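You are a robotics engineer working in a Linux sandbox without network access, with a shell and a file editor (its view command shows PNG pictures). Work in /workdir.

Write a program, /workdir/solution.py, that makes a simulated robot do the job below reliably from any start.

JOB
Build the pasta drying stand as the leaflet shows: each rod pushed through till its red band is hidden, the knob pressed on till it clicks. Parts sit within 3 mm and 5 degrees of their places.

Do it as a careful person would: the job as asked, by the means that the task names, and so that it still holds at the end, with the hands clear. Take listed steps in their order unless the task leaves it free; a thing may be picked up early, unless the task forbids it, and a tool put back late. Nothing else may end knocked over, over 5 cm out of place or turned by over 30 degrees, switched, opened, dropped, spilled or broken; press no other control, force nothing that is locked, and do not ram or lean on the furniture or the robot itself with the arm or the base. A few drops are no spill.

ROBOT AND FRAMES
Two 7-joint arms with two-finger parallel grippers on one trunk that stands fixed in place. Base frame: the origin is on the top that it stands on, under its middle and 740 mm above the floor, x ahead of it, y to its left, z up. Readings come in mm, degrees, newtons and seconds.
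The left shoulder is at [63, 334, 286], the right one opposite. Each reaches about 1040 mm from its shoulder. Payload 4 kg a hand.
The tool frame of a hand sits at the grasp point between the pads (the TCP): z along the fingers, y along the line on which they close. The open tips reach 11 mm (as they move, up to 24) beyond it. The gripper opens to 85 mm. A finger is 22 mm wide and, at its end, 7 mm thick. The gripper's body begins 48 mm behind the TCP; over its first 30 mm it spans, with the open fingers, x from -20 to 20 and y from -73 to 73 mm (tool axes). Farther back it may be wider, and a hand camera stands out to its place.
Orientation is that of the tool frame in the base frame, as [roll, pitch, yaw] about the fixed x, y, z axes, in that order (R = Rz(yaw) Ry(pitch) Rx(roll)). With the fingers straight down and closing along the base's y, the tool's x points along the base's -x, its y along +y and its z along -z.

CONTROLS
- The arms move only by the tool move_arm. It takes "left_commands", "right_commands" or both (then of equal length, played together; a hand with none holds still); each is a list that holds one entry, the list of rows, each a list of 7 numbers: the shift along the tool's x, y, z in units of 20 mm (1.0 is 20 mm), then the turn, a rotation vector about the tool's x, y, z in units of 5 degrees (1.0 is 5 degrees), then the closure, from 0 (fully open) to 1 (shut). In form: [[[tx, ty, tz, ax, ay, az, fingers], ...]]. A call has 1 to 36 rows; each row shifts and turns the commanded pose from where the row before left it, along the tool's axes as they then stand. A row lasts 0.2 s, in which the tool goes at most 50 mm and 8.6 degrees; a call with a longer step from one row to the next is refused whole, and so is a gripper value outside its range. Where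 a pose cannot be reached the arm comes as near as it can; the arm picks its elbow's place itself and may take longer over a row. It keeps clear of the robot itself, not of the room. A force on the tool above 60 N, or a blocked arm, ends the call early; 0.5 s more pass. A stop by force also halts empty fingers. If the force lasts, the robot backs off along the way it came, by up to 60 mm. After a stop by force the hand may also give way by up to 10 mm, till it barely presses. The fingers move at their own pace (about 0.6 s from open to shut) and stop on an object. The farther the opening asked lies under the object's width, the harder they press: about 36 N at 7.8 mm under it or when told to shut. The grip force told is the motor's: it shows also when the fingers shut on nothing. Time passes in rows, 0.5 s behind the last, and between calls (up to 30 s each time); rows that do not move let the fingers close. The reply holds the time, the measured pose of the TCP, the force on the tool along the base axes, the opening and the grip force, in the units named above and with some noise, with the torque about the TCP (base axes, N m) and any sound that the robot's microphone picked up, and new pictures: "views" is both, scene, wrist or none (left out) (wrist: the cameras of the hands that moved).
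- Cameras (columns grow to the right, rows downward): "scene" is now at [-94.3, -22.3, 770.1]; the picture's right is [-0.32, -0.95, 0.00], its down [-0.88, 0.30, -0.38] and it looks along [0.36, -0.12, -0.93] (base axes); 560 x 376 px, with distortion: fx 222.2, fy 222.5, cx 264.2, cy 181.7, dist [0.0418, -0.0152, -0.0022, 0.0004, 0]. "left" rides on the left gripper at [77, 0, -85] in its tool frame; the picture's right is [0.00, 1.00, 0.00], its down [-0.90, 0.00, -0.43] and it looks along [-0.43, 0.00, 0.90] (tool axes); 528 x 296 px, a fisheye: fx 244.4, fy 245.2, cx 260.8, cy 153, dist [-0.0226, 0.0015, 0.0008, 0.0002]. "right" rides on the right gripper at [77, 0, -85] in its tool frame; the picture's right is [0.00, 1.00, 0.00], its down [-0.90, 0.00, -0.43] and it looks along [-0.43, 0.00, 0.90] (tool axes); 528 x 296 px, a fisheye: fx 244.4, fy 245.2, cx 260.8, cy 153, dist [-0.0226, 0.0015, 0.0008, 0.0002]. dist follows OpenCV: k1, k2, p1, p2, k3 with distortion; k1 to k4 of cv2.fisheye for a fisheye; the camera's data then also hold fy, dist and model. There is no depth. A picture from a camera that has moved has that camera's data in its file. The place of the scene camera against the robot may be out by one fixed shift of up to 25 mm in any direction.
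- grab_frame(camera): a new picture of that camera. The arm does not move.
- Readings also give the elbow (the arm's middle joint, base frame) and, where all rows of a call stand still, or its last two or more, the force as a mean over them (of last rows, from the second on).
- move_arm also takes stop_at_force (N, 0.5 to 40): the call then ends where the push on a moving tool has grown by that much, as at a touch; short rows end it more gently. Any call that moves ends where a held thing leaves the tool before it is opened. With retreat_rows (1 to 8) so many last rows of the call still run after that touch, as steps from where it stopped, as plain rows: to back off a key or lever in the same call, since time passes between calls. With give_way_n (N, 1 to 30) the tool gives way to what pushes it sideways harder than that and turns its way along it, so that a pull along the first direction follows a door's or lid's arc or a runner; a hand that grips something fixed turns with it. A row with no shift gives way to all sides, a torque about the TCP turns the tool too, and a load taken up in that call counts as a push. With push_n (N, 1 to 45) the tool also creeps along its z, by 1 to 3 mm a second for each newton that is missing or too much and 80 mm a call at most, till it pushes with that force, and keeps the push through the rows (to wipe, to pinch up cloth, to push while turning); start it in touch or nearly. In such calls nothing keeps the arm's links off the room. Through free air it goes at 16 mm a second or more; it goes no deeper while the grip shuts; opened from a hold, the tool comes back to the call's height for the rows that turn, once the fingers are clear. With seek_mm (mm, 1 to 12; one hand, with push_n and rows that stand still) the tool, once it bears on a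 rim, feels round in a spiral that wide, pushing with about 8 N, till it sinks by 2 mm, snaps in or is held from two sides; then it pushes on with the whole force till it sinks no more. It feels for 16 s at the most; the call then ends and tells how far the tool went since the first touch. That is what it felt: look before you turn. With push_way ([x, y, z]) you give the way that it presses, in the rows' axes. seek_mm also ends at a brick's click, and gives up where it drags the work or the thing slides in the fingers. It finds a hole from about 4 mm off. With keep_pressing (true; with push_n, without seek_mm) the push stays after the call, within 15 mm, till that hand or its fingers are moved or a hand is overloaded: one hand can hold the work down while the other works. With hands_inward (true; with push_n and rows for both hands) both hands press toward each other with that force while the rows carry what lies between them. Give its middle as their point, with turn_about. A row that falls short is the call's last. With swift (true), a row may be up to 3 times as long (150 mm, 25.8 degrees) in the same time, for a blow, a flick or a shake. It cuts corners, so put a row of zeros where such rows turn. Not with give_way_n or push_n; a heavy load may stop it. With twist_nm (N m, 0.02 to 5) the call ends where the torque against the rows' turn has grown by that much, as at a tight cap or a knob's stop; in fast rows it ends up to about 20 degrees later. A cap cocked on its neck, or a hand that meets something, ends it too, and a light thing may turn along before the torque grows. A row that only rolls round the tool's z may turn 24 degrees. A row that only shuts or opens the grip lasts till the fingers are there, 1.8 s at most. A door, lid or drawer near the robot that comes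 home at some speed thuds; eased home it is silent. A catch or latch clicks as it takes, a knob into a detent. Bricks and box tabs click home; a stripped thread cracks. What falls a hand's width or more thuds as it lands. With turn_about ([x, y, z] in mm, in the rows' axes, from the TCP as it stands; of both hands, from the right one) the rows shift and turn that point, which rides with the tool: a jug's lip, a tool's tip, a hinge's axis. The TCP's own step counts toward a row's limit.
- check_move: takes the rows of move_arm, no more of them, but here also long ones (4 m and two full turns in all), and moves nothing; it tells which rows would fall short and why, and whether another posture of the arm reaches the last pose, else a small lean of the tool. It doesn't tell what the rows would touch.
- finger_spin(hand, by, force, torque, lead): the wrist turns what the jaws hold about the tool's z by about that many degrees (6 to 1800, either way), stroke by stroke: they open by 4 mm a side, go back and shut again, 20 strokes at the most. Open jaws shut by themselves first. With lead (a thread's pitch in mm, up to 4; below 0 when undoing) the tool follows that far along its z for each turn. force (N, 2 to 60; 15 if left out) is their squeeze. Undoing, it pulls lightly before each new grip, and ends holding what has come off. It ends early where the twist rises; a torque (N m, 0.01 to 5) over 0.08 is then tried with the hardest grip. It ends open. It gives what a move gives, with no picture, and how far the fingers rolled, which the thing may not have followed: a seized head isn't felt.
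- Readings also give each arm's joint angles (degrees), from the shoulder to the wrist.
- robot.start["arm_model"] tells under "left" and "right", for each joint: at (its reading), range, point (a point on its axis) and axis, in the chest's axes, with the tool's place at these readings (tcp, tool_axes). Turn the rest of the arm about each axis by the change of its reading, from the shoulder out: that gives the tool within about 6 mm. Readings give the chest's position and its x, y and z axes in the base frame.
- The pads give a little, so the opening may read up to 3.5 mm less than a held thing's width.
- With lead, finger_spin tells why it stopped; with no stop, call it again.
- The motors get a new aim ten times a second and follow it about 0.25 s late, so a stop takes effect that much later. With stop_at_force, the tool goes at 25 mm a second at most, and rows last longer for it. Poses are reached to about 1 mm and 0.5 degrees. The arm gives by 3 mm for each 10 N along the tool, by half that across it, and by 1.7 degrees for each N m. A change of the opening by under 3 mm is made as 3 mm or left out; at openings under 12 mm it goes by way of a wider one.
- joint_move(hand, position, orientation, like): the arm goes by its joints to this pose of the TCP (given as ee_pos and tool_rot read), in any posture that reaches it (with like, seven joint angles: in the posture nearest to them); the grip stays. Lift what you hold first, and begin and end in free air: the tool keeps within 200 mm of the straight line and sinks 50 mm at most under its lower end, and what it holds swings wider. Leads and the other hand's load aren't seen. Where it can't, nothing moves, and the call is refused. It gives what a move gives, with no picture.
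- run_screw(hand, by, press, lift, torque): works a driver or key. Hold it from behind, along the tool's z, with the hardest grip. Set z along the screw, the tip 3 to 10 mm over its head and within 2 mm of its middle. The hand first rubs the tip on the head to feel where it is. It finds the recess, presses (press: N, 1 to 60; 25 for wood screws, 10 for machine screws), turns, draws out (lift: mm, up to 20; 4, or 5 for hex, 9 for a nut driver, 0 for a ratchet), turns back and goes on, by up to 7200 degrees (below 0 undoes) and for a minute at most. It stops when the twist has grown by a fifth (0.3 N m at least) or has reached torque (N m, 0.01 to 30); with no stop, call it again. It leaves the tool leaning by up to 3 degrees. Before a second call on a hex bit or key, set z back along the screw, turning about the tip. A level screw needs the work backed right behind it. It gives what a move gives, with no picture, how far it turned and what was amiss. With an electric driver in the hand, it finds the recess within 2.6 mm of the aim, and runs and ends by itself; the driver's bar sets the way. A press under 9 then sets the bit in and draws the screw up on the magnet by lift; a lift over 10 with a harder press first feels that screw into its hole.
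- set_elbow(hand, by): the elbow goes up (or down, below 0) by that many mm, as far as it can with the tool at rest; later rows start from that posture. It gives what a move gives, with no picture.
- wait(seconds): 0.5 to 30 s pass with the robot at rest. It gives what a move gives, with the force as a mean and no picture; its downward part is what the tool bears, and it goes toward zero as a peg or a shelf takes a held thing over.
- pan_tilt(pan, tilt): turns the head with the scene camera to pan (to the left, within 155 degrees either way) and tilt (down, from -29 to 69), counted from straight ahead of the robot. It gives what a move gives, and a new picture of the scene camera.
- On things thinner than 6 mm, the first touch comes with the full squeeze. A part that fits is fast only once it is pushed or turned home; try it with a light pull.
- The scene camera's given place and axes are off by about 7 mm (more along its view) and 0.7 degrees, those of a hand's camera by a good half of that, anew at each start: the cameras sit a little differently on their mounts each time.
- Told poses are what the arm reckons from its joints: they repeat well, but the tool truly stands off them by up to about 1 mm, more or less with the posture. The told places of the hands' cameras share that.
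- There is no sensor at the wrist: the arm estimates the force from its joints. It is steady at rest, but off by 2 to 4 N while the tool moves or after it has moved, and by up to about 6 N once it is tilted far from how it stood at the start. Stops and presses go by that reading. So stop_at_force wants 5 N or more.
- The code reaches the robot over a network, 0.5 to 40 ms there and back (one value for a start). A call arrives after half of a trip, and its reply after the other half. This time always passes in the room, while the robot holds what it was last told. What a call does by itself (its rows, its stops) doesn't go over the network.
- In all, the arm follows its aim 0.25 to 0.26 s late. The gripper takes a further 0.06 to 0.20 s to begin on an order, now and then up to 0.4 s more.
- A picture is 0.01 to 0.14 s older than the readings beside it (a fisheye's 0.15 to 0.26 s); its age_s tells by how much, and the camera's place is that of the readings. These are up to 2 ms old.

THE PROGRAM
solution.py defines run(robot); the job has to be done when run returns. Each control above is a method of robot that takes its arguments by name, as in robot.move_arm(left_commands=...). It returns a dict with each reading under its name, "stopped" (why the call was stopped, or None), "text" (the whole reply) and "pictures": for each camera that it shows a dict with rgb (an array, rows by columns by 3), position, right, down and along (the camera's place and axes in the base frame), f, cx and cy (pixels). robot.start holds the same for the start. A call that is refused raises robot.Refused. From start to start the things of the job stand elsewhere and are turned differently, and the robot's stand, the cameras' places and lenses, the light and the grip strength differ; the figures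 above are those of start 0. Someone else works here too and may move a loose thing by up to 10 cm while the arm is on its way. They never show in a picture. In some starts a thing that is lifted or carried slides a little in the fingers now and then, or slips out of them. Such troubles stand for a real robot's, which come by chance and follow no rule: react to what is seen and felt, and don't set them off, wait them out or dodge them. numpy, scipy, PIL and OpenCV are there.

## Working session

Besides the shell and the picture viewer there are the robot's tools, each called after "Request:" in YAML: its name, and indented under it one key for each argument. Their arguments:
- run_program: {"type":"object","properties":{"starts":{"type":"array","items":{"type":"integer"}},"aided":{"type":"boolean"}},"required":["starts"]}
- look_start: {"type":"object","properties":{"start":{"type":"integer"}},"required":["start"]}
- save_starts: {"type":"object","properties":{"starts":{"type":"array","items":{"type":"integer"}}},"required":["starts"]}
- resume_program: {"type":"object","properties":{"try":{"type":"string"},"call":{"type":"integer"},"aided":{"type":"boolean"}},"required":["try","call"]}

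Start 0 reads:
time: 0.0
left_ee_pos: [542.9, -14.3, 326.5]
left_tool_rot: [179.9, -0.1, 179.9]
left_ft_force: [0.0, 0.0, 0.0]
left_torque: [0.0, 0.0, 0.0]
left_gripper_width: 85.2
left_gripper_force: 0.0
left_joint angles: [35.2, 42.0, -0.4, 41.3, 0.3, 96.9, 144.6]
left_elbow: [293.1, 171.8, 599.0]
right_ee_pos: [500.5, -561.9, 271.1]
right_tool_rot: [179.9, 0.0, -179.9]
right_ft_force: [0.0, 0.0, 0.0]
right_torque: [0.0, 0.0, 0.0]
right_gripper_width: 85.2
right_gripper_force: 0.0
right_joint angles: [-4.7, 30.2, 39.0, 78.1, -18.9, 78.2, -136.2]
right_elbow: [274.0, -355.0, 647.0]
chest position: [0.2, 0.0, 285.8]
chest axes: [[1.0, -0.0004, 0.0], [0.0004, 1.0, 0.0], [0.0, 0.0, 1.0]]
head pan, tilt: [-18.8, 67.9]
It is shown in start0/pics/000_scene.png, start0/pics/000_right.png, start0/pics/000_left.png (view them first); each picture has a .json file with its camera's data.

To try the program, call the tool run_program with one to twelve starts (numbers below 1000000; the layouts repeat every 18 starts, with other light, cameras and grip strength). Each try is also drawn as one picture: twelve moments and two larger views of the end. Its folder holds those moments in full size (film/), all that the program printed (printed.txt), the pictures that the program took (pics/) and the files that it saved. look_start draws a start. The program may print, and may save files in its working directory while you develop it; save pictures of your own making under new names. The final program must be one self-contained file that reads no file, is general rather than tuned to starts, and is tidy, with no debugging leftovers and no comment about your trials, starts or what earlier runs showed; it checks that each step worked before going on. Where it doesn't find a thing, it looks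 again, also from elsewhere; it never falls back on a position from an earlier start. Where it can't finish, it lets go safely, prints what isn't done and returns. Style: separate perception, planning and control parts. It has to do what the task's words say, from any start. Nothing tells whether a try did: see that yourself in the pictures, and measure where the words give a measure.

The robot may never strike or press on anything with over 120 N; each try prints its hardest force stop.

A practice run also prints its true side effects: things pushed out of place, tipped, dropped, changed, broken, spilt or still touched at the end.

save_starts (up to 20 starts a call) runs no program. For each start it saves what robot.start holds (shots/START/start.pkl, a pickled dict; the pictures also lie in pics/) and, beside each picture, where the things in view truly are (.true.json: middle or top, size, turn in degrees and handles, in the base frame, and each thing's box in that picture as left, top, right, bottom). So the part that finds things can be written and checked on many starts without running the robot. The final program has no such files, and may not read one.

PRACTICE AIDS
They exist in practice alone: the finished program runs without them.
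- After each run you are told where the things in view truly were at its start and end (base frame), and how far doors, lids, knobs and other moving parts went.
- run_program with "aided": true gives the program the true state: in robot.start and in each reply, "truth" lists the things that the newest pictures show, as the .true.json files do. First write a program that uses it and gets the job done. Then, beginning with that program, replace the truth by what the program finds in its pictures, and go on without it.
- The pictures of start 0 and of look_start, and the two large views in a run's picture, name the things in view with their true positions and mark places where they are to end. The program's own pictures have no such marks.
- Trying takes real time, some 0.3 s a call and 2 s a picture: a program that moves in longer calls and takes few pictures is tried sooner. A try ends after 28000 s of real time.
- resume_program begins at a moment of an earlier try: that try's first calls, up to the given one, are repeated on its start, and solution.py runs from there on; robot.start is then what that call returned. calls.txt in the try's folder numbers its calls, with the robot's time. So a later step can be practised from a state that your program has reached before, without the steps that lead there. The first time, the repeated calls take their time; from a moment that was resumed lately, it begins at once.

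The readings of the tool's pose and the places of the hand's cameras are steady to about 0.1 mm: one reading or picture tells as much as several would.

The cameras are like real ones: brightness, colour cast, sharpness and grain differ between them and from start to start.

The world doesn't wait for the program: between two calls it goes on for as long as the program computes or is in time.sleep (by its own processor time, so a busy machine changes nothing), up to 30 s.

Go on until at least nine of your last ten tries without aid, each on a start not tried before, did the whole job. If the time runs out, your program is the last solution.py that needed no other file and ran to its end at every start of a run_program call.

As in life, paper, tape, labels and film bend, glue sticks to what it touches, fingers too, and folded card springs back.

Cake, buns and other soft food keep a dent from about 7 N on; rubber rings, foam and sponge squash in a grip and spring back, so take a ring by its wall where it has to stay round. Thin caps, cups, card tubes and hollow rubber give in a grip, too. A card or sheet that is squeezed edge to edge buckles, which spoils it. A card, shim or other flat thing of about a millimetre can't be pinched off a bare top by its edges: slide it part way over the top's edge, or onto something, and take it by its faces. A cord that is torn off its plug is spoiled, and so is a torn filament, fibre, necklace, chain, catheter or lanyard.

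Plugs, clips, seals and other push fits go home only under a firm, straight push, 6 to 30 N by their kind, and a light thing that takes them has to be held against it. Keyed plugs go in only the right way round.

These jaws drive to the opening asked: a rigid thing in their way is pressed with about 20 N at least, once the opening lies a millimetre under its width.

```bash
cd /workdir; ls -laR . | head -50; cat start0/pics/*.json; nproc; python3 -V
```

```text
.:
total 16
drwxr-xr-x  4 agent agent 4096 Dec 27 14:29 .
drwxr-xr-x 22 root  root  4096 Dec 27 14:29 ..
drwxr-xr-x  2 agent agent 4096 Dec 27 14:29 pics
drwxr-xr-x  3 agent agent 4096 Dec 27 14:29 start0

./pics:
total 8
drwxr-xr-x 2 agent agent 4096 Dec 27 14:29 .
drwxr-xr-x 4 agent agent 4096 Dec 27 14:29 ..

./start0:
total 12
drwxr-xr-x 3 agent agent 4096 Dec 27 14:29 .
drwxr-xr-x 4 agent agent 4096 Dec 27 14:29 ..
drwxr-xr-x 2 agent agent 4096 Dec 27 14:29 pics

./start0/pics:
total 848
drwxr-xr-x 2 agent agent   4096 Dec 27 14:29 .
drwxr-xr-x 3 agent agent   4096 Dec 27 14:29 ..
-rw-r--r-- 1 agent agent    264 Jan  1  1970 000_left.json
-rw-r--r-- 1 agent agent 246934 Jan  1  1970 000_left.png
-rw-r--r-- 1 agent agent    267 Jan  1  1970 000_right.json
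-rw-r--r-- 1 agent agent 248918 Jan  1  1970 000_right.png
-rw-r--r-- 1 agent agent    273 Jan  1  1970 000_scene.json
-rw-r--r-- 1 agent agent 346121 Jan  1  1970 000_scene.png
{"position": [467.4, -13.9, 412.1], "right": [0.0031, 1.0, 0.0013], "down": [0.9033, -0.0033, 0.429], "along": [0.4291, -0.0, -0.9033], "f": 244.4, "cx": 260.8, "cy": 153.0, "fy": 245.2, "dist": [-0.0226, 0.0015, 0.0008, 0.0002], "model": "fisheye", "age_s": 0.19}{"position": [423.5, -563.2, 355.2], "right": [0.0006, 1.0, 0.0018], "down": [0.903, -0.0013, 0.4297], "along": [0.4297, 0.0013, -0.903], "f": 244.4, "cx": 260.8, "cy": 153.0, "fy": 245.2, "dist": [-0.0226, 0.0015, 0.0008, 0.0002], "model": "fisheye", "age_s": 0.217}{"position": [-94.3, -22.3, 770.1], "right": [-0.322, -0.9467, 0.0], "down": [-0.8774, 0.2984, -0.3757], "along": [0.3557, -0.121, -0.9267], "f": 222.2, "cx": 264.2, "cy": 181.7, "fy": 222.5, "dist": [0.0418, -0.0152, -0.0022, 0.0004, 0], "model": "radial", "age_s": 0.039}2
Python 3.13.15
```

View /workdir/start0/pics/000_scene.png

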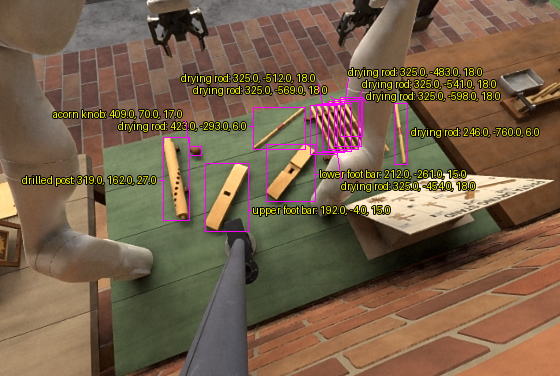

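View /workdir/start0/pics/000_right.png

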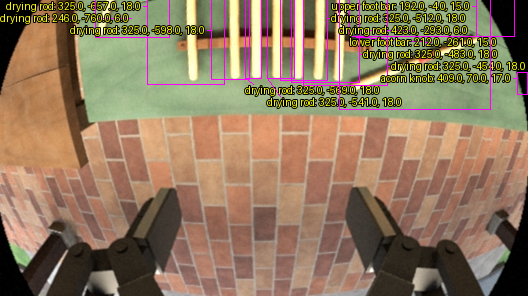

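View /workdir/start0/pics/000_left.png

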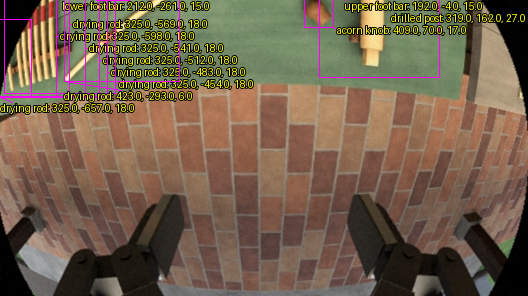

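Request:
save_starts:
  starts: [0,1,2,3,4,5,6,7,8,9,10,11,12,13,14,15,16,17]

```text
shots/0: start.pkl, pics/000_scene.true.json, pics/000_right.true.json, pics/000_left.true.json
shots/1: start.pkl, pics/000_scene.true.json, pics/000_right.true.json, pics/000_left.true.json
shots/2: start.pkl, pics/000_scene.true.json, pics/000_right.true.json, pics/000_left.true.json
shots/3: start.pkl, pics/000_scene.true.json, pics/000_right.true.json, pics/000_left.true.json
shots/4: start.pkl, pics/000_scene.true.json, pics/000_right.true.json, pics/000_left.true.json
shots/5: start.pkl, pics/000_scene.true.json, pics/000_right.true.json, pics/000_left.true.json
shots/6: start.pkl, pics/000_scene.true.json, pics/000_right.true.json, pics/000_left.true.json
shots/7: start.pkl, pics/000_scene.true.json, pics/000_right.true.json, pics/000_left.true.json
shots/8: start.pkl, pics/000_scene.true.json, pics/000_right.true.json, pics/000_left.true.json
shots/9: start.pkl, pics/000_scene.true.json, pics/000_right.true.json, pics/000_left.true.json
shots/10: start.pkl, pics/000_scene.true.json, pics/000_right.true.json, pics/000_left.true.json
shots/11: start.pkl, pics/000_scene.true.json, pics/000_right.true.json, pics/000_left.true.json
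shots/12: start.pkl, pics/000_scene.true.json, pics/000_right.true.json, pics/000_left.true.json
shots/13: start.pkl, pics/000_scene.true.json, pics/000_right.true.json, pics/000_left.true.json
shots/14: start.pkl, pics/000_scene.true.json, pics/000_right.true.json, pics/000_left.true.json
shots/15: start.pkl, pics/000_scene.true.json, pics/000_right.true.json, pics/000_left.true.json
shots/16: start.pkl, pics/000_scene.true.json, pics/000_right.true.json, pics/000_left.true.json
shots/17: start.pkl, pics/000_scene.true.json, pics/000_right.true.json, pics/000_left.true.json
```

Request:
look_start:
  start: 1

```text
time: 0.0
left_ee_pos: [540.5, -56.3, 337.0]
left_tool_rot: [-180.0, 0.0, 180.0]
left_ft_force: [0.0, 0.0, 0.0]
left_torque: [0.0, 0.0, 0.0]
left_gripper_width: 85.0
left_gripper_force: 0.1
left_joint angles: [35.2, 48.7, -15.1, 27.2, 11.6, 104.8, 137.7]
left_elbow: [320.1, 153.0, 564.9]
right_ee_pos: [500.9, -561.7, 252.4]
right_tool_rot: [-179.9, 0.1, -180.0]
right_ft_force: [0.0, 0.0, 0.0]
right_torque: [0.0, 0.0, 0.0]
right_gripper_width: 85.0
right_gripper_force: 0.1
right_joint angles: [-7.7, 30.0, 33.0, 80.5, -16.5, 74.3, -138.3]
right_elbow: [271.2, -365.0, 648.0]
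chest position: [0.0, -0.0, 285.8]
chest axes: [[1.0, 0.0, 0.0], [0.0, 1.0, 0.0], [0.0, 0.0, 1.0]]
head pan, tilt: [1.0, 68.8]
pictures: runs/002_start1/pics/000_scene.png, runs/002_start1/pics/000_right.png, runs/002_start1/pics/000_left.png
```

```bash
cd /workdir; ls shots/0 shots/0/pics; cat shots/0/pics/000_scene.true.json; echo; python3 -c "
import pickle
d=pickle.load(open('shots/0/start.pkl','rb'))
for k,v in d.items():
    if k=='pictures':
        for c,p in v.items(): print(c,{a:(b.shape if a=='rgb' else b) for a,b in p.items()})
    else: print(k,repr(v))
"; pip list 2>/dev/null; free -g
```

```text
shots/0:
pics
start.pkl

shots/0/pics:
000_left.json
000_left.png
000_left.true.json
000_right.json
000_right.png
000_right.true.json
000_scene.json
000_scene.png
000_scene.true.json
{"time_s": 0.0, "things": [{"name": "lower foot bar", "centre": [212.0, -261.0, 15.0], "size": [260.0, 50.0, 30.0], "yaw": 124.0, "tilt": 0, "foot_top_z": [0.0, 30.0], "box": [266, 144, 315, 201]}, {"name": "upper foot bar", "centre": [192.0, -4.0, 15.0], "size": [260.0, 50.0, 30.0], "yaw": -40.0, "tilt": 0, "foot_top_z": [0.0, 30.0], "box": [205, 163, 248, 231]}, {"name": "drilled post", "centre": [319.0, 162.0, 27.0], "size": [38.0, 38.0, 343.0], "yaw": 90.0, "tilt": 90, "foot_top_z": [6.0, 48.0], "box": [163, 137, 189, 220]}, {"name": "drying rod", "centre": [325.0, -657.0, 18.0], "size": [300.0, 12.0, 12.0], "yaw": 180.0, "tilt": 5, "foot_top_z": [11.0, 25.0]}, {"name": "drying rod", "centre": [246.0, -760.0, 6.0], "size": [300.0, 12.0, 12.0], "yaw": 156.0, "tilt": 0, "foot_top_z": [0.0, 12.0], "box": [394, 103, 407, 164]}, {"name": "drying rod", "centre": [325.0, -598.0, 18.0], "size": [300.0, 12.0, 12.0], "yaw": 180.0, "tilt": 5, "foot_top_z": [11.0, 25.0], "box": [340, 97, 362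, 136]}, {"name": "drying rod", "centre": [325.0, -569.0, 18.0], "size": [300.0, 12.0, 12.0], "yaw": 180.0, "tilt": 5, "foot_top_z": [11.0, 25.0], "box": [334, 99, 361, 146]}, {"name": "drying rod", "centre": [325.0, -541.0, 18.0], "size": [300.0, 12.0, 12.0], "yaw": 180.0, "tilt": 5, "foot_top_z": [11.0, 25.0], "box": [328, 101, 358, 149]}, {"name": "drying rod", "centre": [325.0, -512.0, 18.0], "size": [300.0, 12.0, 12.0], "yaw": 180.0, "tilt": 5, "foot_top_z": [11.0, 25.0], "box": [322, 103, 351, 151]}, {"name": "drying rod", "centre": [325.0, -483.0, 18.0], "size": [300.0, 12.0, 12.0], "yaw": 180.0, "tilt": 5, "foot_top_z": [11.0, 25.0], "box": [316, 104, 344, 152]}, {"name": "drying rod", "centre": [325.0, -454.0, 18.0], "size": [300.0, 12.0, 12.0], "yaw": 180.0, "tilt": 5, "foot_top_z": [11.0, 25.0], "box": [310, 105, 337, 154]}, {"name": "drying rod", "centre": [423.0, -293.0, 6.0], "size": [300.0, 12.0, 12.0], "yaw": -65.0, "tilt": 0, "foot_top_z": [0.0, 12.0], "box": [253, 107, 305, 149]}, {"name": "acorn knob", "centre": [409.0, 70.0, 17.0], "size": [34.0, 34.0, 42.0], "yaw": 48.0, "tilt": 90, "foot_top_z": [0.0, 34.0], "box": [189, 146, 201, 155]}]}
stopped None
text 'time: 0.0\nleft_ee_pos: [542.9, -14.3, 326.5]\nleft_tool_rot: [179.9, -0.1, 179.9]\nleft_ft_force: [0.0, 0.0, 0.0]\nleft_torque: [0.0, 0.0, 0.0]\nleft_gripper_width: 85.2\nleft_gripper_force: 0.0\nleft_joint angles: [35.2, 42.0, -0.4, 41.3, 0.3, 96.9, 144.6]\nleft_elbow: [293.1, 171.8, 599.0]\nright_ee_pos: [500.5, -561.9, 271.1]\nright_tool_rot: [179.9, 0.0, -179.9]\nright_ft_force: [0.0, 0.0, 0.0]\nright_torque: [0.0, 0.0, 0.0]\nright_gripper_width: 85.2\nright_gripper_force: 0.0\nright_joint angles: [-4.7, 30.2, 39.0, 78.1, -18.9, 78.2, -136.2]\nright_elbow: [274.0, -355.0, 647.0]\nchest position: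 [0.2, 0.0, 285.8]\nchest axes: [[1.0, -0.0004, 0.0], [0.0004, 1.0, 0.0], [0.0, 0.0, 1.0]]\nhead pan, tilt: [-18.8, 67.9]'
time 0.0
left_ee_pos [542.9, -14.3, 326.5]
left_tool_rot [179.9, -0.1, 179.9]
left_ft_force [0.0, 0.0, 0.0]
left_torque [0.0, 0.0, 0.0]
left_gripper_width 85.2
left_gripper_force 0.0
left_joint angles [35.2, 42.0, -0.4, 41.3, 0.3, 96.9, 144.6]
left_elbow [293.1, 171.8, 599.0]
right_ee_pos [500.5, -561.9, 271.1]
right_tool_rot [179.9, 0.0, -179.9]
right_ft_force [0.0, 0.0, 0.0]
right_torque [0.0, 0.0, 0.0]
right_gripper_width 85.2
right_gripper_force 0.0
right_joint angles [-4.7, 30.2, 39.0, 78.1, -18.9, 78.2, -136.2]
right_elbow [274.0, -355.0, 647.0]
chest position [0.2, 0.0, 285.8]
chest axes [[1.0, -0.0004, 0.0], [0.0004, 1.0, 0.0], [0.0, 0.0, 1.0]]
head pan, tilt [-18.8, 67.9]
scene {'position': array([-94.3, -22.3, 770.1]), 'right': array([-0.322 , -0.9467,  0.    ]), 'down': array([-0.8774,  0.2984, -0.3757]), 'along': array([ 0.3557, -0.121 , -0.9267]), 'f': 222.2, 'cx': 264.2, 'cy': 181.7, 'fy': 222.5, 'dist': array([ 0.0418, -0.0152, -0.0022,  0.0004,  0.    ]), 'model': 'radial', 'age_s': 0.039, 'rgb': (376, 560, 3)}
right {'position': array([ 423.5, -563.2,  355.2]), 'right': array([6.0e-04, 1.0e+00, 1.8e-03]), 'down': array([ 0.903 , -0.0013,  0.4297]), 'along': array([ 0.4297,  0.0013, -0.903 ]), 'f': 244.4, 'cx': 260.8, 'cy': 153.0, 'fy': 245.2, 'dist': array([-0.0226,  0.0015,  0.0008,  0.0002]), 'model': 'fisheye', 'age_s': 0.217, 'rgb': (296, 528, 3)}
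left {'position': array([467.4, -13.9, 412.1]), 'right': array([0.0031, 1.    , 0.0013]), 'down': array([ 0.9033, -0.0033,  0.429 ]), 'along': array([ 0.4291, -0.    , -0.9033]), 'f': 244.4, 'cx': 260.8, 'cy': 153.0, 'fy': 245.2, 'dist': array([-0.0226,  0.0015,  0.0008,  0.0002]), 'model': 'fisheye', 'age_s': 0.19, 'rgb': (296, 528, 3)}
arm_model {'left': {'at': [35.23, 41.95, -0.35, 41.26, 0.26, 96.87, 144.59], 'range': [[-175.0, 175.0], [-126.0, 126.0], [-175.0, 175.0], [2.0, 145.0], [-175.0, 175.0], [-117.0, 117.0], [-175.0, 175.0]], 'point': [[60.0, 330.0, -128.3], [63.1, 334.4, 0.0], [181.7, 258.5, 156.5], [292.8, 172.2, 313.0], [457.7, 46.9, 337.6], [543.3, -14.3, 350.2], [543.0, -14.3, 182.7]], 'axis': [[0.0, 0.0, -1.0], [0.5769, 0.8168, 0.0], [0.5461, -0.3856, 0.7437], [0.5806, 0.8142, -0.0041], [0.8088, -0.5761, 0.1182], [0.5802, 0.8145, 0.0003], [-0.0009, 0.001, -1.0]], 'slides': [False, False, False, False, False, False, False], 'tcp': [542.9, -14.1, 40.7], 'tool_axes': [[-1.0, 0.0009, 0.0009], [0.0009, 1.0, 0.001], [-0.0009, 0.001, -1.0]]}, 'right': {'at': [-4.72, 30.25, 38.98, 78.13, -18.93, 78.18, -136.19], 'range': [[-175.0, 175.0], [-126.0, 126.0], [-175.0, 175.0], [2.0, 145.0], [-175.0, 175.0], [-117.0, 117.0], [-175.0, 175.0]], 'point': [[60.0, -330.0, -128.3], [59.6, -335.4, 0.0], [164.7, -350.4, 181.8], [274.1, -354.5, 361.5], [425.5, -490.7, 316.6], [500.6, -562.2, 294.8], [500.7, -561.9, 127.4]], 'axis': [[0.0, 0.0, 1.0], [0.0822, 0.9966, 0.0], [-0.5021, 0.0414, -0.8638], [0.6054, 0.7301, -0.3169], [-0.7076, 0.676, 0.2056], [0.6909, 0.7229, 0.0007], [0.0002, -0.0011, 1.0]], 'slides': [False, False, False, False, False, False, False], 'tcp': [500.6, -561.8, -14.7], 'tool_axes': [[-1.0, -0.0019, 0.0002], [-0.0019, 1.0, 0.0011], [-0.0002, 0.0011, -1.0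]]}}
               total        used        free      shared  buff/cache   available
Mem:               3           0           3           0           0           3
Swap:              0           0           0
```

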